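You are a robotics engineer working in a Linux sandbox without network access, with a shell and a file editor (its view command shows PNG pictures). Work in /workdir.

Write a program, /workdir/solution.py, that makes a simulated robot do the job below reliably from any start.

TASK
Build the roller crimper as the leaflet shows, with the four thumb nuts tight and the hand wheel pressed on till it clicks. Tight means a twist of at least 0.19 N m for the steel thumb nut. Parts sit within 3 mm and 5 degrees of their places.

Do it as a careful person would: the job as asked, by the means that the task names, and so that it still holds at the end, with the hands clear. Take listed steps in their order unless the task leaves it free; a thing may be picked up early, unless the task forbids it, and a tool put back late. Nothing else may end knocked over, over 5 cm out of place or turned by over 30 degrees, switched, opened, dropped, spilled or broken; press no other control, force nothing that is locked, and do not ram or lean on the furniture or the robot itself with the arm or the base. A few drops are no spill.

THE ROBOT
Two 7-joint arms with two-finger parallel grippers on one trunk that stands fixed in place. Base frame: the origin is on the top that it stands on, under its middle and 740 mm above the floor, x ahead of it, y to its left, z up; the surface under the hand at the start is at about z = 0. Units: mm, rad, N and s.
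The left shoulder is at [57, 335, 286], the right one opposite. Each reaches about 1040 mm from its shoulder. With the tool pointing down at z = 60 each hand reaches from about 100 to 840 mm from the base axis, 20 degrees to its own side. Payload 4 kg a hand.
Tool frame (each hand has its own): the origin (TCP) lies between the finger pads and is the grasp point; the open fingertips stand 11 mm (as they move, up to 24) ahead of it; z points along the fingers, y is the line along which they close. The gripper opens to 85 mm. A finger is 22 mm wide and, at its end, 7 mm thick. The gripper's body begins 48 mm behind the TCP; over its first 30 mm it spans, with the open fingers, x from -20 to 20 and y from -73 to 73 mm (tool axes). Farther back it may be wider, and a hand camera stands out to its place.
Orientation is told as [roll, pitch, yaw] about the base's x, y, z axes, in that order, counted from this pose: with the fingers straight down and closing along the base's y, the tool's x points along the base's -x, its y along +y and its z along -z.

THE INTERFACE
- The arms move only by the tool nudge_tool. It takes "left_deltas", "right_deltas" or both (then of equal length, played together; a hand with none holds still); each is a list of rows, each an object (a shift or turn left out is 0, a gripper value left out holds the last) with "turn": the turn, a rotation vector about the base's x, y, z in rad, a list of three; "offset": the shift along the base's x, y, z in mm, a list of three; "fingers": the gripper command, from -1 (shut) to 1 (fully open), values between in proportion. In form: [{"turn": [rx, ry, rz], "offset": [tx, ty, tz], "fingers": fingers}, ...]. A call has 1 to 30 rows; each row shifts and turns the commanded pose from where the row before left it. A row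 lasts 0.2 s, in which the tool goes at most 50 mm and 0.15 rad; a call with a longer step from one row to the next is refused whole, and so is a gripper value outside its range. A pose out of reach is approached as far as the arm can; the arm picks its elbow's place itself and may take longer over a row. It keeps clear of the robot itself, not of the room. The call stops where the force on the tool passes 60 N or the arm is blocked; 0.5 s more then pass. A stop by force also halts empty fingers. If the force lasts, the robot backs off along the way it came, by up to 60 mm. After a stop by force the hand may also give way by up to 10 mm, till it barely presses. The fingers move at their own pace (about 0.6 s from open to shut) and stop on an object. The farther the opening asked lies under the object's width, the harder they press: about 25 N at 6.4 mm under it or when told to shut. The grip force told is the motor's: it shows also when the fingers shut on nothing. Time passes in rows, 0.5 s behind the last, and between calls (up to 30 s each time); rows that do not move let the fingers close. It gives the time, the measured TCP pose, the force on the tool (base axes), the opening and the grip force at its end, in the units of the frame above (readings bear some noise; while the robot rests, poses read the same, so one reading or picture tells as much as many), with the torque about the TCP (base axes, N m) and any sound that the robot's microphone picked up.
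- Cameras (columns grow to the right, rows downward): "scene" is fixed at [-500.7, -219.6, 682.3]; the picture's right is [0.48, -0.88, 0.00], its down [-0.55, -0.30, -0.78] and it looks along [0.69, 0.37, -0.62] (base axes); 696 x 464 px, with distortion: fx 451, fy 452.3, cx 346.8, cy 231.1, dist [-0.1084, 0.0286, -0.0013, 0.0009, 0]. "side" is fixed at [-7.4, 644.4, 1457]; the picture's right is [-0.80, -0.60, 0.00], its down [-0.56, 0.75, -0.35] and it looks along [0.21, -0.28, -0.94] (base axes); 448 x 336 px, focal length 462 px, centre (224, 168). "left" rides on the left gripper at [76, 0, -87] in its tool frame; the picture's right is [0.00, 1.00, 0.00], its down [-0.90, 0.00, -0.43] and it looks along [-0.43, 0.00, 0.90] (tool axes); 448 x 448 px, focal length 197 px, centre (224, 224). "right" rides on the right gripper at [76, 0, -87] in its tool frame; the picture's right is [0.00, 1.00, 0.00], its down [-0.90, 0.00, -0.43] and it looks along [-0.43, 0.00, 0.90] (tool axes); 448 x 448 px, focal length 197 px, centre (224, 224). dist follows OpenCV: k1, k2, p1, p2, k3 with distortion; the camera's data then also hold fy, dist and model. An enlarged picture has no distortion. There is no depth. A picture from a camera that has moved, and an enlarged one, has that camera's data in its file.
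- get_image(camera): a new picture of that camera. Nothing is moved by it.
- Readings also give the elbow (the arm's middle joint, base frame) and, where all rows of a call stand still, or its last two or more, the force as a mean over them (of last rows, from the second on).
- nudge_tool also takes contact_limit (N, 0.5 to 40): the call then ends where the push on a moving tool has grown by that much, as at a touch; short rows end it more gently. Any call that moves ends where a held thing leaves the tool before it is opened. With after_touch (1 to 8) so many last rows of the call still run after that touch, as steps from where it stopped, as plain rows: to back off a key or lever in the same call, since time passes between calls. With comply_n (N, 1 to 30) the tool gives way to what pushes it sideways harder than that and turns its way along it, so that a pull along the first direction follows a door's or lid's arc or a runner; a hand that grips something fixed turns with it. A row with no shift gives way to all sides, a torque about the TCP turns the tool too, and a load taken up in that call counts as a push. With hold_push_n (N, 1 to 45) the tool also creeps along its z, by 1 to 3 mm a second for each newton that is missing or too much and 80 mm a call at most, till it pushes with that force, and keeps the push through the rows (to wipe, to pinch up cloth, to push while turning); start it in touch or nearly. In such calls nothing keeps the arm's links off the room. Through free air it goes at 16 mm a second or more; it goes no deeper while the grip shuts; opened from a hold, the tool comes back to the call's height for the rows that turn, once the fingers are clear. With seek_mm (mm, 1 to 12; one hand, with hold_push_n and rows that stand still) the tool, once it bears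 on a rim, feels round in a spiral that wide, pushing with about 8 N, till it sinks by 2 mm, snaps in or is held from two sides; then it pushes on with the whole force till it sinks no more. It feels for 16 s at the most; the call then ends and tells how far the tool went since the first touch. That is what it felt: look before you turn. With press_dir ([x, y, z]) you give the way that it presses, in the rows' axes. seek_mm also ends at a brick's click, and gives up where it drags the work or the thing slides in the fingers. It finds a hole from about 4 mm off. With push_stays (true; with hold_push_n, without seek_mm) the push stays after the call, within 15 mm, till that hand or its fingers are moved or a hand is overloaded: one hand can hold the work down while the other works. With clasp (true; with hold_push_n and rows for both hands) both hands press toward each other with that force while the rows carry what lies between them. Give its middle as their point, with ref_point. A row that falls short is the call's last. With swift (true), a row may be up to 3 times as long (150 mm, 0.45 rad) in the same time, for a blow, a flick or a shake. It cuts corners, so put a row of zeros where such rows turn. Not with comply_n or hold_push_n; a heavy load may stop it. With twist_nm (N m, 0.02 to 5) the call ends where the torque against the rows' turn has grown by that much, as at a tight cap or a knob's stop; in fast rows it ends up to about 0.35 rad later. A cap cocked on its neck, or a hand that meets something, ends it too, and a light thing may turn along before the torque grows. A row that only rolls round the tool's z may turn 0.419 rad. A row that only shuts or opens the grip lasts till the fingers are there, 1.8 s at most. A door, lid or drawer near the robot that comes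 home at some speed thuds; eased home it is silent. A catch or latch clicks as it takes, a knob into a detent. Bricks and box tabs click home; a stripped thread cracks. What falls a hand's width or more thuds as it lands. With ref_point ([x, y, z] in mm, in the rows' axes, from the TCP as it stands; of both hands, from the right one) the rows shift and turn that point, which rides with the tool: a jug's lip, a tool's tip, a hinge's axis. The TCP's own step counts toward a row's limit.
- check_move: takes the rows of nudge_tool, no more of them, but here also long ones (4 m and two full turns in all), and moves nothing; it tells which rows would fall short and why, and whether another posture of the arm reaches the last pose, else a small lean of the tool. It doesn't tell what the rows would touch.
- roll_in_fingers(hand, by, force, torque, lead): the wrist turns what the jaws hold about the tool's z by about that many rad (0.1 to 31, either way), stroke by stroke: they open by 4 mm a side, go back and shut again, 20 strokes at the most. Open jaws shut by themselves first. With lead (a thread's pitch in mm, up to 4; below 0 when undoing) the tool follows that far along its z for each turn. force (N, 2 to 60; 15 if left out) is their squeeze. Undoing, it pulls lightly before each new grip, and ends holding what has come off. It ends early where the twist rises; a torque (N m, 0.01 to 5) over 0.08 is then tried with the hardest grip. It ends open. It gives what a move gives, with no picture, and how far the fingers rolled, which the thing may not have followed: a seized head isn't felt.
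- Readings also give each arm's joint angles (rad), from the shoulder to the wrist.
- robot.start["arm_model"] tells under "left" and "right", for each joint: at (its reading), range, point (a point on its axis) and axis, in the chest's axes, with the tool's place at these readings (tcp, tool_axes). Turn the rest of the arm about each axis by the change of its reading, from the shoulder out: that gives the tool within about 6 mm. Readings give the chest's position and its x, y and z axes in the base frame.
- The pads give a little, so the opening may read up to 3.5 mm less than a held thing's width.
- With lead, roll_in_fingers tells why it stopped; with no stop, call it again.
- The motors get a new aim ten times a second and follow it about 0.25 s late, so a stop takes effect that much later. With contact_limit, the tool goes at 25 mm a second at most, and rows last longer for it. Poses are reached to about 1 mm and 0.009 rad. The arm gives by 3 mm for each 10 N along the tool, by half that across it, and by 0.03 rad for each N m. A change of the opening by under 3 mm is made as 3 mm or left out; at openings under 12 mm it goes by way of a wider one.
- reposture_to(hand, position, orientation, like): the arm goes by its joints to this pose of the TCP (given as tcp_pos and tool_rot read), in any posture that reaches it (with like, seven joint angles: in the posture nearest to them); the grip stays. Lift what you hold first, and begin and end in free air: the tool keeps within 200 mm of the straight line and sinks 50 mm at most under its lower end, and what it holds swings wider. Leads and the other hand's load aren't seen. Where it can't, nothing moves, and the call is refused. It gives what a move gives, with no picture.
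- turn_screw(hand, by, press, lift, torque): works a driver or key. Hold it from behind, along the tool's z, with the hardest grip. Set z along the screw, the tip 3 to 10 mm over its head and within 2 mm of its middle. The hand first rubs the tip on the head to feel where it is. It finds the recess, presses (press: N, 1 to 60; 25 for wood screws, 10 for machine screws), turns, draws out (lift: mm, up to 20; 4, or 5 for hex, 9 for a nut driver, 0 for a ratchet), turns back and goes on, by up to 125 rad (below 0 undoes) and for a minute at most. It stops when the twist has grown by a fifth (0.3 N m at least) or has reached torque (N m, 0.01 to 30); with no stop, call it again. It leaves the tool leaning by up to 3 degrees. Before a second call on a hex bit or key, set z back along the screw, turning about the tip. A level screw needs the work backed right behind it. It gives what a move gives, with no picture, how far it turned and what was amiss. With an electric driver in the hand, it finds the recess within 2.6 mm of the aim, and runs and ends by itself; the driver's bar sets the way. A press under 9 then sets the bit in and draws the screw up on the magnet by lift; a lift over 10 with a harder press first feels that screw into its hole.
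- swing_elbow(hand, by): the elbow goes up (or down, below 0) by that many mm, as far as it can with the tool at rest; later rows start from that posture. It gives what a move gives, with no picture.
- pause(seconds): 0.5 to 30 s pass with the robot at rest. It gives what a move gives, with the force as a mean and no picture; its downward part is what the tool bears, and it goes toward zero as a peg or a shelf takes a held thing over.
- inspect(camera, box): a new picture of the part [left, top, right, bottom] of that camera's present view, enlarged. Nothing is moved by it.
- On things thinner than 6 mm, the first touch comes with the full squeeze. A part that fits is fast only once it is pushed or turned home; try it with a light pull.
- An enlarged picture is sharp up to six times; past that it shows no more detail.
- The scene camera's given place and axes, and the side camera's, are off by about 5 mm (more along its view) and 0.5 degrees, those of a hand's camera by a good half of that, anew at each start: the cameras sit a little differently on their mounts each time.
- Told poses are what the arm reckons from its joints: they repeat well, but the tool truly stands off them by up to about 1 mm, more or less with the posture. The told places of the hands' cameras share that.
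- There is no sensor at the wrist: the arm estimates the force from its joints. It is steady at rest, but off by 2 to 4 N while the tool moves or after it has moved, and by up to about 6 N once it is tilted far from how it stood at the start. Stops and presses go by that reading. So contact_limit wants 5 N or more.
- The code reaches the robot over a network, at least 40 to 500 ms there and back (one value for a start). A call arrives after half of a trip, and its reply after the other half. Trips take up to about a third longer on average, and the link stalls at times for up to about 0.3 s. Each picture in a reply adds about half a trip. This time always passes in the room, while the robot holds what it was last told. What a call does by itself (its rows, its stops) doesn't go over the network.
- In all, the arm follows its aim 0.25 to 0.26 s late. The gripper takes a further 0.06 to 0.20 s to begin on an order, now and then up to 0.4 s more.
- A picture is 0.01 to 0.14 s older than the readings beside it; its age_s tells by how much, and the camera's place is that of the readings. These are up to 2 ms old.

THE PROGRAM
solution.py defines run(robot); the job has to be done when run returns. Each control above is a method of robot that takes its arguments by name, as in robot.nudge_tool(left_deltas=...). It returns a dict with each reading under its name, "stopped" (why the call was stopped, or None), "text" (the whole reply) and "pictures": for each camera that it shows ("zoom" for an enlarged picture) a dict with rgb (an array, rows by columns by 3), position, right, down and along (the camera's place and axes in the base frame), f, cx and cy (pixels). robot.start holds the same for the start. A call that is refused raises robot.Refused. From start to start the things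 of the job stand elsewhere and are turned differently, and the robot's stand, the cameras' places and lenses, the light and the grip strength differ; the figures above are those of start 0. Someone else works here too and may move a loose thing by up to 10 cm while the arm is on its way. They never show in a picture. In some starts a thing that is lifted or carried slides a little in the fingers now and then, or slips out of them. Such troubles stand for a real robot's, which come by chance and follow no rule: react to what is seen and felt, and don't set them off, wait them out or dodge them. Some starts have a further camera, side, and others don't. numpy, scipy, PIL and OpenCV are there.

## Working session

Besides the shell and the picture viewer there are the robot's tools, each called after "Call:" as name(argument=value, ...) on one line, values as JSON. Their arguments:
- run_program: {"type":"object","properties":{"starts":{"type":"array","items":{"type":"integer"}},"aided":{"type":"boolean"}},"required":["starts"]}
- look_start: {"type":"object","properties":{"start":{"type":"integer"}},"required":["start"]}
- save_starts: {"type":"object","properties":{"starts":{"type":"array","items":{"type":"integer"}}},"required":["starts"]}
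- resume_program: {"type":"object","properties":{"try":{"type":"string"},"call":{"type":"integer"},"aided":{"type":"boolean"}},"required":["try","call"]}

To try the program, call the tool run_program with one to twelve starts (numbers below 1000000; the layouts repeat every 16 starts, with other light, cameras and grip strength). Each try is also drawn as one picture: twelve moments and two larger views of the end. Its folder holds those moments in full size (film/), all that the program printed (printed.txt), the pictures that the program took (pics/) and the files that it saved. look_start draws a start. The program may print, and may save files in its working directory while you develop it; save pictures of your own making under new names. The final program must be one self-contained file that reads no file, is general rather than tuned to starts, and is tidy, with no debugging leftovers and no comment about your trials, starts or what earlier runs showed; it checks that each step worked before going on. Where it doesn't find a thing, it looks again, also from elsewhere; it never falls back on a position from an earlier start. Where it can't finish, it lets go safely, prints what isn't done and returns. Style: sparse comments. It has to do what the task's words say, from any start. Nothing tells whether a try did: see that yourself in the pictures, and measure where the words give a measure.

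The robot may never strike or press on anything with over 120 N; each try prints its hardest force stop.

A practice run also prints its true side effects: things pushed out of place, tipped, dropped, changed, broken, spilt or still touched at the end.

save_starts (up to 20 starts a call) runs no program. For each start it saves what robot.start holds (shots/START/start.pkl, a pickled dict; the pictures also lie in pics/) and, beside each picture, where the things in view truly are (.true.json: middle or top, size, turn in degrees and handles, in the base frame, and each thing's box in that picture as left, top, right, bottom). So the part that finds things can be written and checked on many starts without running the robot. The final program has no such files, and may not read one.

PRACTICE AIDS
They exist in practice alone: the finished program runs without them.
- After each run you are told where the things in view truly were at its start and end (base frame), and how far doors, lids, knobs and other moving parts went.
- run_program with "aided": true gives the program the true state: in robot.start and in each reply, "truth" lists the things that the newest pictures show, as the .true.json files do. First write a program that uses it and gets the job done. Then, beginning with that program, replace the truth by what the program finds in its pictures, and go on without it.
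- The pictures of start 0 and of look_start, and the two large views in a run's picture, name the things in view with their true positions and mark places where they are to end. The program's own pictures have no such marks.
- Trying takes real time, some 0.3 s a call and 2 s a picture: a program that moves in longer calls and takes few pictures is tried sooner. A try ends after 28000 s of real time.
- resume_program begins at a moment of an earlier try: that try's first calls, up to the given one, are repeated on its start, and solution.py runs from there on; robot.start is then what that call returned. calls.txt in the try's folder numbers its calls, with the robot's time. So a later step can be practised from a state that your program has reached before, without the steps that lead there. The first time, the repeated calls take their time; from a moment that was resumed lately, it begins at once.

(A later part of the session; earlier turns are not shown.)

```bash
            self.perches[arm.side] = [T for T in perches if self.room(arm, [T], 85, self.scenery()) > 35]
        return views

    def calibrate(self, arm):
        """Measures the plate's pose and the seat of this hand's camera from three sides."""
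        for _ in range(3):
            views = []
            for roll in (-1.7, 0, 1.7):
                self.travel(arm, facing(arm.side, carry(self.plate, (0, -10, 205)), roll), 85)
                views.append(self.look(arm, moved(self.plate, [SLAB]), 5))
            plate, mount, share = calibrate(views, self.plate)
            print('calibrate', arm.side, round(share, 2))  #dbg
            if share > .6:
                self.plate, arm.mount = plate, mount
                return
            plate = find_plate(views + [self.look(arm)])
            self.plate = self.plate if plate is None else plate
        raise Trouble('the base plate cannot be measured')
''')
EOF
python3 tmp/e3.py
cat > src/65_survey.py <<'EOF'


# ---------------------------------------------------------------- keeping track of the parts

def strain(side, T):
    """How awkward a tool pose is for the arm; infinite out of reach."""
    q = joints(side, T)
    if not in_reach(q) or q[5] < .2:
        return np.inf
    return .2 * abs(q[6]) + 2 * max(abs(q[6]) - 1.5, 0) + 3 * max(q[3] - 2.25, .7 - q[3], 0) + max(abs(q[4]) - 1, 0)


class Survey(Bench):
    """Knows where the loose parts lie, and finds those that have gone astray."""

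    @cached_property
    def cells(self):
        (x0, y0), (x1, y1) = self.edges
        cells = carry(self.plate, grid(np.arange(x0, x1, 25), np.arange(y0, y1, 25), [PLATE_TOP + 5]))
        return cells[self.on_table(cells)]

    def on_table(self, points, beside=()):
        local = carry(inv(self.plate), points)
        low, high = self.edges
        inside = ((local[:, :2] > low + 20) & (local[:, :2] < high - 30)).all(1)
        inside[inside] = distance([*self.fixtures, *beside], points[inside] * [1, 1, 0]) > 3
        return inside

    def vacant(self, kind):
        return [seat for seat in SEATS[kind] if not any(
            part.kind is kind and gap(part.pose, self.plate @ seat)[0] < 5 for part in self.fitted)]

    def note(self, view):
        """Adds what the view shows to the list of loose parts."""
        found = [Part(kind, T, score * ramp(view.scale(T[:3, 3]), -.6, .6)) for kind in SEATS for score, T in
                 sightings(view, kind, lambda points: self.on_table(points, moved(self.plate, [SLAB])))]
        kept = []
        for part in sorted(self.loose + found, key=lambda part: -part.score):
            if sum(p.kind is part.kind for p in kept) < part.kind.count and not any(map(part.overlaps, kept)):
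                kept.append(part)
        self.loose = kept

    def tour(self, interest, count=16):
        """Views of the table's cells, those of most interest first."""
        scenery, lookouts = self.scenery(), []
        for arm, azimuth, radius, roll in itertools.product(self.arms, np.arange(-2.8, 2.9, .4), (260, 400, 540),
                                                            (-1.2, 0, 1.2)):
            T = perch(arm.side, azimuth, radius, 230, roll)
            if self.room(arm, [T], 85, scenery) > 30:
                local = carry(inv(T @ LENS), self.cells)
                seen = (np.abs(local[:, :2]).max(1) < 1.02 * local[:, 2]) & (local[:, 2] < 450)
                blind = self.fixtures + self.built()[len(PEGS):] + moved(T, fingers(85))
                seen[seen] = ~hidden(blind, (T @ LENS)[:3, 3], self.cells[seen], 12)
                lookouts.append((arm, T, seen))
        while count and lookouts:
            gains = [interest @ seen / (1500 + gap(T, arm.pose)[0]) for arm, T, seen in lookouts]
            arm, T, seen = lookouts.pop(int(np.argmax(gains)))
            if self.way(arm, T, alone=True):
                self.travel(arm, T, 85)
                yield self.look(arm)
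                interest, count = np.where(seen, .15 * interest, interest), count - 1

    def take_stock(self, views):
        tour = self.tour(np.exp(-(norm(self.cells - self.plate[:3, 3], axis=1) / 600) ** 2))
        for view in itertools.chain(views, tour):
            self.note(view)
            if sum(part.score > .7 for part in self.loose) == sum(kind.count for kind in SEATS):
                break

    def paint(self, view, kind):
        """Which pixels have the colour of this kind and show nothing known that looks like it."""
        if kind.colour in ('steel', 'white', 'black'):
            alike, known = (PLAIN, DRIVE, NUT, DOUBLE, LOWER, WHEEL), moved(self.plate, PEGS)
        elif kind.colour in ('yellow', 'gold', 'wood'):
            alike = (DRIVE, TABLE, BUSH)
            known = moved(self.plate, MARKS) + [s for s in self.stands()[1:] if s is not self.cradles.get(kind)]
        else:
            alike, known = (kind, WHEEL), []
        known += [s for part in self.fitted + self.loose if part.kind in alike and part.score > .7 for s in part.solids()]
        return view.colours['steel' if kind is DOUBLE else kind.colour] * view.clear * view.free_of(known)

    def patches(self, view, kind):
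        """Lines of sight to the patches of colour that could be a stray part of this kind."""
        scale = view.scale(view.on_level(view.size[None] / 2, 0)[0])
        kernel = np.ones((int(.1 * kind.size[0] * scale) + 2 | 1,) * 2, np.uint8)
        mask = cv2.morphologyEx((self.paint(view, kind) > .5).astype(np.uint8), cv2.MORPH_CLOSE, kernel)
        stats, middles = (a[1:] for a in cv2.connectedComponentsWithStats(mask)[2:])
        points, rays = view.on_level(middles, kind.rest), []
        for (_, _, w, h, area), point, ray, on in zip(stats, points, view.rays(middles), self.on_table(points)):
            scale = view.scale(point)
            if on and area > max(.2 * kind.size[0] * min(kind.size) * scale ** 2, 10) and \
                    max(w, h) / scale < 1.6 * norm(kind.size) + 40:
                rays.append((view.eye, ray))
        return rays

    def vantages(self, kind, point):
        """An arm and two poses from which its camera sees a point well, from different sides."""
        scenery, options = self.scenery(), []
        around = point + grid((-8, 8), (-8, 8), [8])
        scenery = [solid for solid in scenery if distance([solid], point[None])[0] > 3]
        for arm, azimuth, tilt, more in itertools.product(self.arms, np.arange(12) * np.pi / 6, (0, .35, -.35, .6),
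                                                          (0, 80)):
            back = carry(LENS, (220 + .6 * kind.size[0] + more) * EZ)
            T = shift(*point) @ turn(azimuth * EZ) @ DOWN @ turn(tilt * EY) @ shift(*-back)
            cost, eye = strain(arm.side, T) + 3 * abs(tilt) + more / 80, (T @ LENS)[:3, 3]
            if cost < np.inf and T[2, 3] > 110 and self.room(arm, [T], 85, self.scenery()) > 28:
                options.append((cost + 10 * hidden(scenery, eye, around).mean(), arm, T, unit(eye - point)))
        pairs = [(a[0] + b[0] - 10 * min(norm(a[3] - b[3]), .75), a[1], [a[2], b[2]])
                 for a, b in itertools.combinations(options, 2) if a[1] is b[1] and norm(a[3] - b[3]) > .3]
        for _, arm, poses in sorted(pairs, key=lambda pair: pair[0])[:10]:
            if all(self.way(arm, T, alone=True) for T in poses):
                return arm, sorted(poses, key=lambda T: gap(T, arm.pose)[1])
        return None, []

    def examine(self, kind, ray, height, source):
        """Looks from two sides at what lies on a line of sight; gives the part that fits it best, or None."""
        rays, views, point = [ray], [], meeting([ray], height)[0]
        arm, poses = self.vantages(kind, point)
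        for T in poses:
            self.travel(arm, T, 85)
            wide = self.look(arm)
            options = [(*meeting([rays[-1], other], height), other) for other in self.patches(wide, kind)]
            options = [(miss + .1 * abs(p[2] - height), p, other) for p, miss, other in options
                       if -20 < p[2] < 150 and miss < 8 + .2 * kind.size[0]]
            trace(self, 'wide', wide, None, None, point, len(options))  #dbg
            if options:
                _, point, other = min(options, key=lambda option: option[0])
                rays.append(other)
            views.append(self.look(arm, [box(point, [18 + .65 * kind.size[0]] * 3)]))
        if not views:
            return None
        paints = [self.paint(view, kind) for view in views]
        for view in views:
            view.hide(self.built())
        point[2] = max(point[2], min(kind.half))
        T, share = locate(views, paints, kind, point, source)
        part = Part(kind, kind.tidy(T), share, askew=True)
        levels = (0, PLATE_TOP, kind.rest - kind.half[2]) if kind.cradled else (0, PLATE_TOP)
        flat = min((kind.laid(part.pose, level) for level in levels), key=lambda flat: gap(flat, part.pose)[0])
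        level = fit(views, kind.outline, flat, [2, 2, .01, 1e-4, 1e-4, .05], 1)
        if gap(flat, part.pose)[0] < 3.5 and gap(flat, part.pose)[1] < .1 + 2 / kind.size[0] and level.share > share - .12:
            part.pose, part.askew = level.pose, False
        if kind in (WHEEL, DRIVE) and sum(pointing(view, kind, part.pose) for view in views) < 0:
            part.pose = part.pose @ turn(np.pi * EZ)
        for view in views:  #dbg
            trace(self, 'examine', view, kind, part.pose, share, level.share, part.pose[:3, 3], part.pose[2, :3], 'askew' * part.askew)  #dbg
            LOG[-1].update(point=point, source=source, paint=cv2.imencode('.png', (255 * paints[views.index(view)]).astype(np.uint8))[1].tobytes())  #dbg
        return part

    def suspects(self, kind, place):
        """Lines of sight along which a stray part may lie, each with its likely height."""
        def overviews():
            yield self.look(min(self.arms, key=lambda arm: norm(arm.pose[:3, 3] - place)))
            yield from itertools.islice(tour, 3)
            yield self.view('scene', self.robot.get_image(camera='scene')['pictures']['scene'])
            yield from tour

        def remoteness(ray):
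            return norm((meeting([ray], kind.rest)[0] - place)[:2])

        for seat in self.vacant(kind):
            point = carry(self.plate, seat[:3, 3])
            if norm((point - place)[:2]) < 20 and place[2] > point[2] - 5:
                yield (point, EZ), point[2]
        tour, far = self.tour(.02 + np.exp(-(norm((self.cells - place)[:, :2], axis=1) / 150) ** 2)), []
        for i, view in enumerate(overviews()):
            far += self.patches(view, kind)
            trace(self, 'overview', view, None, None, [meeting([ray], kind.rest)[0][:2].round().tolist() for ray in far])  #dbg
            near = sorted((ray for ray in far if remoteness(ray) < 150 * (i + 1)), key=remoteness)
            far = [ray for ray in far if remoteness(ray) >= 150 * (i + 1)]
            yield from ((ray, kind.rest) for ray in near)

    def hunt(self, kind, place):
        """Finds a stray part however it lies, looking first round the place where it was last."""
        found, tried = [], []
        for ray, height in self.suspects(kind, place):
            point = meeting([ray], height)[0]
            if sum(norm(point - other) < 20 + .2 * kind.size[0] for other in tried) < 2:
                tried.append(point)
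                found += filter(None, [self.examine(kind, ray, height, place)])
                if len(tried) > 11 or any(part.score > .6 for part in found):
                    break
        best = max(found, key=lambda part: part.score, default=None)
        if not best or best.score < .4:
            raise Lost(f'the {kind.name} is not found')
        best.score = 1. if best.score > .6 else .5
        self.loose = [part for part in self.loose
                      if not (part.overlaps(best) and (part.kind is kind or part.score < .7))] + [best]
EOF
cat > src/70_handle.py <<'EOF'


# ---------------------------------------------------------------- taking and setting down

def lean(T):
    return np.arccos(np.clip(abs(T[2, 2]), 0, 1))


def squared(grasp, ideal):
    """A part's pose in the tool's frame after the closing fingers have centred it and squared it to them."""
    return pose(grasp[:3, 3] * [1, 0, 1], (turn(rotvec(grasp @ inv(ideal)) * EY) @ ideal)[:3, :3])


@dataclass
class Plan:
    """A way to pick a part up; a useful one brings it to a seat or turns it toward upright."""
    cost: float
    arm: Arm
    part: Part
    grasp: np.ndarray
    span: float
    useful: bool
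    back: np.ndarray = None
    opening: float = 85

    @property
    def tool(self):
        return self.part.pose @ self.grasp

    @property
    def hover(self):
        return shift(*self.back) @ self.tool


class Handling(Survey):
    """Picks parts up and knows how they lie in the hand."""

    def __init__(self, robot):
        super().__init__(robot)
        self.mishaps = []

    def afloat(self, T, widths):
        """Whether the hand at this pose is clear of the table, the plate and the cradles."""
        ground = [box((0, 0, -50), (2000, 2000, 50)), *self.stands()]
        return min(spacing(ground, hand(round(width)), T) for width in widths) > .8

    def delivery(self, arm, kind, grasp, width, seats, least=.3):
        """The easiest way to bring a part, held so, to one of the seats: (cost, seat, spin) or None."""
        options, least, scenery = [], least + 4.5 * (kind is WHEEL), self.scenery()
        for seat, spin in itertools.product(seats, kind.symmetries()):
            T = self.plate @ seat @ spin @ grasp
            cost = strain(arm.side, T) + 3 * lean(T) if lean(T) < .65 and width < 60 else np.inf
            if cost < np.inf:
                options.append((cost + (strain(arm.side, facing(arm.side, T[:3, 3])) if kind is NUT else 0), seat, spin, T))
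        for cost, seat, spin, T in sorted(options, key=lambda option: option[0])[:12]:
            poses = [shift(z=rise) @ T for rise in (0, 20, 45, STUD_TOP + 45 - seat[2, 3])]
            if cost < np.inf and self.room(arm, poses, width + 6, scenery) > least:
                return cost, seat, spin
        return None

    def approach(self, plan, others):
        """Settles how far back the hand starts and how wide it opens; gives what that adds to the cost."""
        arm, body, rigid = plan.arm, beads(plan.part.solids()), self.fixtures + self.built()
        if self.room(arm, [plan.tool], plan.span + 8, others) < 2 or not self.afloat(plan.tool, [plan.span]):
            return np.inf
        for _ in range(4):
            if self.room(arm, [plan.hover], plan.span + 14, rigid) > 14 and spacing(rigid, body, shift(*plan.back)) > 12:
                break
            plan.back = 1.25 * plan.back
        steps = np.linspace(0, 1, int(norm(plan.back) / 25) + 2) ** 1.5
        poses = [shift(*k * plan.back) @ plan.tool for k in steps]
        if min(spacing(rigid, body, shift(*k * plan.back)) for k in steps) < min(spacing(rigid, body), 0) - 1.5:
            return np.inf
        for spare in (14, 8):
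            plan.opening = min(plan.span + spare, 85)
            room = self.room(arm, poses, plan.opening, others) if self.afloat(plan.tool, [plan.opening]) else 0
            if room > 6:
                break
        if room < 2 or strain(arm.side, plan.hover) == np.inf:
            return np.inf
        return .3 * max(9 - room, 0) + .5 * max(14 - self.room(arm, poses, plan.span, self.fixtures), 0)

    def plan(self, part):
        """The best way to pick a part up, or None."""
        kind, options, best = part.kind, [], None
        threaded = spacing(self.built(), beads(part.solids())) < -1.5
        for (grasp, width, cost, turning), arm in itertools.product(grasps(part), self.arms):
            plan = Plan(cost + (0 if part.upright or turning else 6), arm, part, grasp, width, turning)
            T = plan.tool
            plan.back = (EZ if threaded else -T[:3, 2]) * (125 if kind.size[0] > 100 else 82) / max(-T[2, 2], .7)
            plan.cost += strain(arm.side, T)
            if plan.cost < np.inf:
                apart = [gap(other, T) for side, other in self.mishaps if side == arm.side]
                plan.cost += 4 * sum(mm < 10 and angle < .3 for mm, angle in apart)
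                options.append(plan)
        others, seats = self.scenery(but=part), self.vacant(kind)
        for plan in sorted(options, key=lambda plan: plan.cost):
            if best and plan.cost > best.cost - .3:
                break
            plan.cost += self.approach(plan, others)
            if plan.cost < (best.cost if best else np.inf) and part.upright:
                way = self.delivery(plan.arm, kind, plan.grasp, plan.span, seats)
                plan.cost, plan.useful = plan.cost + (way[0] if way else 6), bool(way)
            if plan.cost < (best.cost if best else np.inf):
                best = plan
        return best

    def measure(self, arm, part):
        """A close look at a loose part; False if it is not where it was."""
        kind, margin = part.kind, 14 + .1 * part.kind.size[0]
        view = self.look(arm, part.solids(), margin)
        found = matches(view, kind, part.pose[:3, 3], margin, .2)[:1] if part.upright else []
        view.hide(self.built())
        yaws = np.arange(-4, 5) * 2 / kind.size[0]
        if part.upright:
            yaws = {WHEEL: np.arange(0, 2 * np.pi, .07), DRIVE: np.r_[yaws, yaws + np.pi], NUT: [0], BUSH: [0]}.get(kind, yaws)
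        poses = [about(T[:3, 3], turn(yaw * EZ)) @ T for T in [part.pose] + [T for _, T in found] for yaw in yaws]
        T = sweep([view], kind, poses, grid(np.arange(-7, 8), np.arange(-7, 8), [0]), 1)[0]
        spread = [3, 3, .5, .02, .02, .05] if part.askew else [5, 5, .01, 1e-4, 1e-4, .08 if len(yaws) > 1 else 1e-4]
        T, share, _ = fit([view], kind.outline, T, spread, 1.5)
        if part.upright and (pointing(view, kind, T) if kind in (DRIVE, WHEEL) else T[:3, 0] @ part.pose[:3, 0]) < 0:
            T = T @ turn(np.pi * EZ)
        trace(self, 'fitted', view, kind, T, share, found and found[0][0], T[:3, 3] - part.pose[:3, 3])  #dbg
        if share < (.42 if part.score == 1 or (found and found[0][0] > .5) else .6):
            return False
        part.pose, part.score = T, 1.
        return True

    def take(self, plan):
        """Picks a part up from just above it; False if that did not work."""
        arm, part = plan.arm, plan.part
        arm.line(blend(plan.tool, plan.hover, .55), width=plan.opening)
        arm.aim = arm.pose
        for limit in (7, 10):
            if gap(arm.pose, plan.tool)[0] > 3:
                arm.line(plan.tool, 4, contact_limit=limit)
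        if gap(arm.pose, plan.tool)[0] > 3:
            return False
        arm.grip(0)
        tell(arm, 'shut')  #dbg
        if not -4 < arm.width - plan.span < (5 if part.askew else 2.5):
            arm.grip(plan.opening)
            return False
        if part.kind.cradled:
            self.cradles.setdefault(part.kind, part.cradle())
        self.loose.remove(part)
        arm.part, arm.span = part, plan.span
        arm.grasp = squared(inv(arm.pose) @ part.pose, inv(plan.grasp))
        if part.kind is WHEEL and gap(part.pose, self.plate @ SEATS[WHEEL][0])[0] < 14:
            arm.line(shift(*25 * self.plate[:3, 0]) @ arm.aim, 4)
        arm.line(shift(z=12 if part.kind.cradled else 4) @ arm.aim, 6)
        return True

    def in_hand(self, arm):
        """Measures how the part lies in the fingers, where it may have slid."""
        kind, T, axes = arm.part.kind, arm.held, arm.pose[:3, :3].T
        view = self.look(arm, moved(T, kind.solids()), 12, of_load=True)
        spin = 1e-4 if kind.form == 'ring' else .015
        near = sweep([view], kind, [T], grid(np.arange(-4, 4.1, .5), (-.7, 0, .7), [0]) @ axes, .7)[0]
        near = fit([view], kind.outline, near, [2, 2, .6, .005, .01, spin], 1.5, T)
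        tilted = [arm.pose @ turn(a * min(2 / kind.size[0], .05) * EY) @ arm.grasp for a in range(-8, 9)]
        slid = sweep([view], kind, tilted, grid(np.arange(-10, 11), [0], np.arange(-6, 11)) @ axes, 1)[0]
        slid = fit([view], kind.outline, slid, [2, 2, 2, .01, .03, spin], 1.5, T)
        for tag, f in (('in hand', near), ('slid', slid)):  #dbg
            trace(self, tag, view, kind, f.pose, f.share, (inv(T) @ f.pose)[:3, 3], 1000 * rotvec(inv(T) @ f.pose))  #dbg
        best = slid if slid.share > near.share + .1 else near
        if best.share > .4:
            arm.grasp = inv(arm.pose) @ best.pose

    def fetch(self, kind):
        """Returns an arm that holds a part of this kind; one that has fallen or lies on the plate goes first."""
        def urgency(part):
            return 20 * (not part.upright or part.pose[2, 3] > kind.rest + 4) + 5 * min(part.score, .8)

        for _ in range(4):
            plans = list(filter(None, (self.plan(part) for part in self.loose if part.kind is kind)))
            if not plans:
                self.loose = [part for part in self.loose if part.kind is not kind]
                raise Lost(f'the {kind.name} is out of reach')
            plan = min(plans, key=lambda plan: plan.cost - urgency(plan.part))
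            arm, part, hover = plan.arm, plan.part, plan.hover
            print('plan', kind.name, arm.side, part.pose[:3, 3].round(), round(plan.cost, 2), round(lean(plan.tool), 2), plan.opening, plan.useful, plan.back.round())  #dbg
            self.mishaps.append((arm.side, plan.tool))
            with self.visit(arm, hover, plan.tool, plan.opening):
                if not self.measure(arm, part):
                    self.mishaps.pop()
                    break
                apart, angle = gap(plan.hover, hover)
                if apart > 8 or angle > .15:
                    self.mishaps.pop()
                elif self.take(plan):
                    self.mishaps.pop()
                    return arm
                else:
                    break
        self.loose.remove(part)
        raise Astray(f'the {kind.name} could not be picked up where it lay', part.pose[:3, 3])

    def free_places(self, arm):
        """Poses on the open table in which this arm can set its part down, the most helpful first."""
        def awkward(cell):
            return max(abs(norm((cell - shoulder)[:2]) - 400) for shoulder in SHOULDERS.values())

        kind, scenery = arm.part.kind, self.scenery()
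        room = distance(scenery + self.stands(), self.cells)
        cells = [(awkward(cell) - min(gap, 110), cell) for cell, gap in zip(self.cells, room)
                 if gap > 22 + kind.half[0] and distance(self.fixtures, cell[None] + 90 * EZ)[0] > 80]
        cells = [cell for _, cell in sorted(cells, key=lambda item: item[0])[:80:2]]
        ups = [kind.face(-(turn(tilt * EY) @ arm.grasp)[2, :3]) for tilt in (0, .6, -.6)]
        for up in sorted({tuple(up.round(3)): up for up in reversed(ups)}.values(),
                         key=lambda up: kind.turns(up) + (arm.grasp[2, :3] @ up) / 2):
            rest = kind.laid(np.eye(4), 0, up)
            for i, cell in enumerate(cells):
                places = [shift(*cell[:2]) @ turn(yaw * EZ) @ rest for yaw in np.arange(12) * np.pi / 6]
                place = sorted(places, key=lambda T: strain(arm.side, T @ inv(arm.grasp)))[i % 3]
                T = place @ inv(arm.grasp)
                if strain(arm.side, T) < np.inf and self.afloat(shift(z=1.5) @ T, [arm.span]) and \
                        self.room(arm, [T, shift(z=80) @ T, T @ shift(z=-80)], arm.span + 10, scenery) > 12:
                    yield place

    def set_down(self, arm, place):
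        goal = place @ inv(arm.grasp)
        self.travel(arm, shift(z=80) @ goal, then=[goal])
        arm.line(shift(z=20) @ goal)
        for limit in (6, 9, 12):
            if limit == 6 or arm.pose[2, 3] > goal[2, 3] + 2.5:
                arm.line(shift(z=-12) @ goal, 3, contact_limit=limit)
        tell(arm, f'set down {arm.pose[2, 3] - goal[2, 3]:.1f}')  #dbg
        sure = not arm.part.askew and abs(arm.pose[2, 3] - goal[2, 3]) < 4
        part = arm.let_go(12)
        arm.line(arm.aim @ shift(z=-110), 20)
        if not sure:
            raise Astray(f'the {part.kind.name} needs a new look', place[:3, 3])
        self.loose.append(Part(part.kind, part.kind.tidy(place)))

    def pass_on(self, arm):
        """Sets the part down where a new grip helps it on, or else wherever there is room."""
        kind, places = arm.part.kind, []
        for place in itertools.islice(self.free_places(arm), 30):
            if self.way(arm, shift(z=80) @ place @ inv(arm.grasp), alone=True):
                places.append(place)
                plan = self.plan(Part(kind, kind.tidy(place)))
                if plan and plan.useful:
                    print('pass on', place[:3, 3], place[2, :3])  #dbg
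                    return self.set_down(arm, place)
        if not places:
            raise Trouble(f'there is no place to put the {kind.name} down')
        self.set_down(arm, places[0])
EOF
cat > src/80_job.py <<'EOF'


# ---------------------------------------------------------------- the job

def entry(kind, seat):
    """How far above its seat a part is when it meets the studs, pins or grooves."""
    if kind.form == 'roller':
        return kind.half[1]
    return (PIN_TOP if kind in (TABLE, STOP) else STUD_TOP) - seat[2, 3] + kind.half[2]


class Job(Handling):

    def __init__(self, robot):
        super().__init__(robot)
        self.lead = None

    def sight_plate(self, arm):
        """The plate's pose as this hand's camera sees it from where it is."""
        view = self.look(arm, moved(self.plate, [SLAB]), 5)
        view.hide([solid for part in self.fitted + self.loose for solid in part.solids()])
        T, share, _ = fit([view], plate_outline, self.plate, [2, 2, .01, 1e-5, 1e-5, .01], 2.5)
        d = inv(self.plate) @ T  #dbg
        trace(self, 'plate', view, None, T, share, d[:2, 3], 1000 * rotvec(d)[2:])  #dbg
        return T if share > .5 else self.plate

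    def insert(self, arm, target, height):
        """Lowers the held part onto its target; height is where it must find its way in."""
        def left():
            return (inv(target) @ arm.held)[2, 3]

        def lower(limit):
            arm.line(shift(z=depth - 3 - left()) @ arm.aim, 3, contact_limit=limit)
            tell(arm, f'  on {(inv(target) @ arm.held)[:3, 3]}')  #dbg

        kind = arm.part.kind
        depth = height - 3.5 if kind is NUT else 2
        around = [(2 * np.cos(a), 2 * np.sin(a)) for a in np.arange(4) * np.pi / 2]
        for x, y in [(0, 0), *([(x, 0) for x in (2, -2, 4, -4)] if kind.form == 'roller' else around)]:
            goal = target @ shift(x, y) @ inv(arm.held) @ arm.aim
            arm.line(shift(z=height + 4) @ goal, 10)
            arm.line(shift(z=height - 8 if kind is NUT else -1.5) @ goal, 2 if kind is NUT else 4, contact_limit=8)
            tell(arm, f'insert {x:.1f} {y:.1f} left {(inv(target) @ arm.held)[:3, 3]}')  #dbg
            for _ in range(3):
                if left() > depth:
                    lower(12)
                before = left()
                if depth < before < height + 3:
                    arm.push(8, -EZ, seek_mm=2)
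                    tell(arm, f'  seek {(inv(target) @ arm.held)[:3, 3]}')  #dbg
                if left() < depth + .5:
                    return
                if left() > before - 1.5:
                    break
            arm.line(shift(z=height + 4 - left()) @ arm.aim, 10)
        raise Trouble(f'the {kind.name} does not go on')

    def tighten(self, arm, target, rise):
        """Runs down a nut that sits so far above its target, turns it as hard as the fingers can and tests it."""
        def roll(by, torque):
            nonlocal rolled
            grip = target @ shift(z=max(rise - rolled / (2 * np.pi), 0) + NUT.half[2] - NUT.bite + fingertip(NUT.size[0]))
            arm.line(facing(arm.side, grip[:3, 3], -1.3))
            arm.use('roll_in_fingers', by=by, force=20, torque=torque, lead=1)
            rolled += arm.reply['fingers rolled']
            if arm.reply['stopped'] or by < 7: print(f'   rolled {rolled:.1f} of {rise:.1f} q {arm.q}', torque, arm.reply['stopped'])  #dbg
            return 'torque' in (arm.reply['stopped'] or '')

        rolled = 0
        for _ in range(4):
            for _ in range(6 if rolled < 30 else 2):
                if roll(7.5, .3):
                    break
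            roll(1.5, .45)
            if roll(1, .25) and rolled > 2 * np.pi * (rise - 3):
                return
        raise Astray('a thumb nut does not come tight', target[:3, 3])

    def press_on(self, arm, target):
        """Slides the wheel over the drive roller's stub and presses until it clicks."""
        def left():
            return (inv(target) @ arm.held)[0, 3]

        out = target[:3, 0]
        goal = target @ inv(arm.held) @ arm.aim
        arm.line(shift(*17 * out) @ goal, 10)
        arm.line(shift(*-3 * out) @ goal, 2, contact_limit=7)
        tell(arm, f'wheel {(inv(target) @ arm.held)[:3, 3]}')  #dbg
        if left() > 6:
            arm.push(10, -out, seek_mm=5)
            tell(arm, f'seek {(inv(target) @ arm.held)[:3, 3]}')  #dbg
        for force in (15, 22, 30, 38):
            if 'heard' in arm.reply['text'] or left() > 8:
                break
            arm.push(force, -out, 8)
            tell(arm, f'press {force} {(inv(target) @ arm.held)[:3, 3]}')  #dbg
        if 'heard' not in arm.reply['text'] or left() > 8:
            arm.line(shift(*(20 - left()) * out) @ arm.aim, 4)
            raise Trouble('the hand wheel does not click on')
        # The press has taken up the roller's end play.
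        arm.settle(shift(*2.2 * out) @ arm.pose)
        tell(arm, f'settled {(inv(target) @ arm.held)[:3, 3]}')  #dbg

    def seen_seated(self, arm, part):
        kind = part.kind
        view = self.look(arm, part.solids(), 12)
        view.hide(self.built())
        T = sweep([view], kind, [part.pose], grid(*[np.arange(-4, 5)] * 2, [0]), 1)[0]
        T, share, _ = fit([view], kind.outline, T, [2, 2, 1, .01, .01, 1e-4 if kind.form == 'ring' else .02], 1.5)
        d = inv(part.pose) @ T  #dbg
        trace(self, 'confirm', view, kind, T, share, d[:3, 3], 1000 * rotvec(d))  #dbg
        return share > .45 and gap(T, part.pose)[0] < 6

    def claim(self, kind):
        """Takes care of a part that is found lying in a vacant seat; False if there is none."""
        for part, seat in itertools.product(self.loose, self.vacant(kind)):
            target = self.plate @ seat
            off = inv(target) @ part.pose
            rise = np.clip(off[2, 3], 0, entry(kind, seat)) if kind is NUT else 0
            if part.kind is kind and kind is not WHEEL and norm(off[:3, 3] - rise * EZ) < 3.5 and off[2, 2] > .98 and \
                    (kind.form == 'ring' or abs(off[0, 0]) > .99):
                print('claim', off[:3, 3])  #dbg
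                self.loose.remove(part)
                if kind is NUT:
                    top = target[:3, 3] + 70 * EZ
                    arm = min(self.arms, key=lambda arm: strain(arm.side, facing(arm.side, top)))
                    with self.visit(arm, facing(arm.side, top, -1.3), facing(arm.side, target[:3, 3]), 35):
                        self.tighten(arm, self.sight_plate(arm) @ seat, rise)
                self.fitted.append(Part(kind, target))
                return True
        return False

    def deliver(self, arm, seat, spin):
        """Brings the held part to a seat and fits it there."""
        kind = arm.part.kind
        goal = self.plate @ seat @ spin @ inv(arm.grasp)
        height, top = entry(kind, seat), STUD_TOP + 28 - seat[2, 3] + kind.half[2]
        if kind is WHEEL:
            height, goal = -4, shift(*24 * self.plate[:3, 0]) @ goal
        with self.visit(arm, shift(z=top) @ goal, goal):
            arm.line(shift(z=height + 12) @ goal, 20, rest=1)
            self.in_hand(arm)
            if not self.delivery(arm, kind, inv(arm.grasp), arm.span, [seat], -2):
                return
            target = self.sight_plate(arm) @ seat @ spin
            if kind is WHEEL:
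                self.press_on(arm, target)
            else:
                self.insert(arm, target, height)
            arm.let_go(10 if kind is NUT else 8)
            if kind is NUT:
                self.tighten(arm, target, (inv(target) @ arm.held)[2, 3])
        part = Part(kind, self.plate @ seat)
        if kind not in (NUT, WHEEL) and not self.seen_seated(arm, part):
            raise Astray(f'the {kind.name} is not seen in its seat', part.pose[:3, 3])
        self.fitted.append(part)

    def advance(self, kind):
        """Fits one part, or at least brings it a step nearer to that."""
        arm = next((arm for arm in self.arms if arm.part), None)
        if not arm:
            lead, self.lead = self.lead, None
            if lead is not None or not any(part.kind is kind for part in self.loose):
                self.hunt(kind, self.plate[:3, 3] if lead is None else lead)
            if self.claim(kind):
                return
            arm = self.fetch(kind)
        way = arm.part.upright and self.delivery(arm, kind, inv(arm.grasp), arm.span, self.vacant(kind))
        if way:
            self.deliver(arm, *way[1:])
        else:
            self.pass_on(arm)

    def step(self, kind):
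        """Fills the seats of one kind of part."""
        losses = 0
        for _ in range(14 + 3 * kind.count):
            if not self.vacant(kind):
                return
            try:
                mark(self, kind.name)  #dbg
                self.advance(kind)
            except (Trouble, self.robot.Refused) as trouble:
                print(f'Trying again: {trouble}.')
                self.lead = getattr(trouble, 'place', self.lead)
                losses += isinstance(trouble, Lost)
                if losses > 3:
                    break
        if self.vacant(kind):
            raise Trouble(f'the {kind.name} could not be fitted')

    def prepare(self):
        views = self.get_bearings()
        for view in views:
            self.note(view)
        for arm in self.arms:
            self.calibrate(arm)
        self.take_stock(views[:1])

    def finish(self):
        """Sets down what is still held, and takes the hands well away from the work."""
        for arm in self.arms:
            try:
                if arm.part:
                    self.pass_on(arm)
                self.park(arm, self.built())
            except (Trouble, self.robot.Refused) as trouble:
                print(f'While finishing: {trouble}.')


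def run(robot):
    job = Job(robot)
    try:
        job.prepare()
        for kind in SEATS:
            job.step(kind)
        print('The roller crimper is built.')
    except (Trouble, robot.Refused) as trouble:
        undone = [kind.name for kind in SEATS if job.plate is None or job.vacant(kind)]
        print(f'Stopped: {trouble}. Not fitted: {", ".join(undone)}.')
    job.finish()
EOF
python3 - <<'EOF'
exec(open('/workdir/tmp/ed.py').read())
sub('tmp/dbg.py',
("arms=[(a.mount, a.part and a.part.kind.name, a.grasp, a.span, a.aim) for a in b.arms],", "arms=[(a.mount, a.part and pk(a.part), a.grasp, a.span, a.aim) for a in b.arms], lead=b.lead, mishaps=list(b.mishaps),"),
("loose=[(p.kind.name, p.pose, p.score) for p in b.loose], fitted=[(p.kind.name, p.pose, p.score) for p in b.fitted])", "loose=[pk(p) for p in b.loose], fitted=[pk(p) for p in b.fitted])\ndef pk(p): return p.kind.name, p.pose, p.score, p.askew\ndef unpk(t): return Part({k.name: k for k in SEATS}[t[0]], *t[1:])"),
("K = {k.name: k for k in KINDS}", "K = {k.name: k for k in SEATS}"),
("([Part(K[n], T, c) for n, T, c in s[key]] for key", "([unpk(t) for t in s[key]] for key"),
("m, n and Part(K[n], np.eye(4)), g", "m, n and (Part(K[n], np.eye(4)) if isinstance(n, str) else unpk(n)), g"),
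("b.perches = s['perches']; b.plan_lookouts()", "b.perches = s['perches']; b.lead = s.get('lead'); b.mishaps = s.get('mishaps', [])"))
sub('tmp/lib.py', ("KN={k.name:k for k in KINDS}", "KINDS=list(SEATS); KN={k.name:k for k in KINDS}"))
sub('tmp/x5.py', ("(b.prepare(), b.build(leaflet_steps()))", "(b.prepare(), [b.step(k) for k in SEATS], b.finish())"))
open('tmp/x6.py','w').write('''

def run(robot):
    b = Job(Counted(robot, CALL)); restore(b, STATE)
    logged(b, lambda: ([b.step(k) for k in SEATS], b.finish()))
''')
open('tmp/quick.py','w').write('''

Job.tighten = lambda self, arm, target, rise: None
''')
EOF
./build.sh tmp/dbg.py tmp/x5.py; python3 -m pyflakes solution.py 2>&1 | head; grep -h "rolled" runs/023_start5/log.txt runs/023_start5/printed.txt 2>/dev/null | head -20 | cut -c1-200
```

```text
1973 solution.py
python3.13: No module named pyflakes
   rolled 38.1 left 0.8 q [ 1.14  1.01 -0.03  0.76  0.03  1.37  1.07] 0.3 the twist at the wrist rose to the torque asked for
   rolled 39.6 left 0.1 q [ 1.24  1.02 -0.35  0.78  0.3   1.38  2.67] 0.45 None
   rolled 39.9 left -0.3 q [ 1.17  1.01 -0.13  0.76  0.12  1.38  1.6 ] 0.25 the twist at the wrist rose to the torque asked for
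   rolled 38.3 left 0.8 q [ 0.33  0.4  -0.63  2.1   0.35  0.75  0.93] 0.3 the twist at the wrist rose to the torque asked for
   rolled 39.8 left 1.0 q [ 0.56  0.52 -0.99  2.09  0.6   0.84  2.17] 0.45 None
   rolled 40.8 left -0.7 q [ 0.43  0.45 -0.79  2.1   0.46  0.77  1.8 ] 0.25 None
   rolled 48.3 left -0.2 q [ 0.3   0.4  -0.61  2.1   0.34  0.75  1.05] 0.3 the twist at the wrist rose to the torque asked for
   rolled 49.8 left -0.1 q [ 0.54  0.51 -0.96  2.09  0.57  0.83  2.2 ] 0.45 None
   rolled 49.8 left -0.2 q [ 0.27  0.39 -0.56  2.1   0.3   0.73  1.06] 0.25 the twist at the wrist rose to the torque asked for
   rolled 39.2 left -0.1 q [-0.41  0.53 -0.59  1.86  0.39  0.86  0.91] 0.3 the twist at the wrist rose to the torque asked for
   rolled 40.7 left -0.0 q [-0.17  0.69 -1.    1.85  0.69  0.99  2.15] 0.45 None
   rolled 41.1 left -0.7 q [-0.3   0.58 -0.74  1.86  0.49  0.89  1.36] 0.25 the twist at the wrist rose to the torque asked for
   rolled 38.3 left -0.2 q [ 0.93  0.6  -0.17  1.62  0.12  0.94  1.21] 0.3 the twist at the wrist rose to the torque asked for
   rolled 39.8 left 0.9 q [ 1.17  0.64 -0.56  1.63  0.39  0.99  2.46] 0.45 None
   rolled 39.9 left -0.6 q [ 0.93  0.6  -0.17  1.62  0.12  0.94  1.23] 0.25 the twist at the wrist rose to the torque asked for
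```

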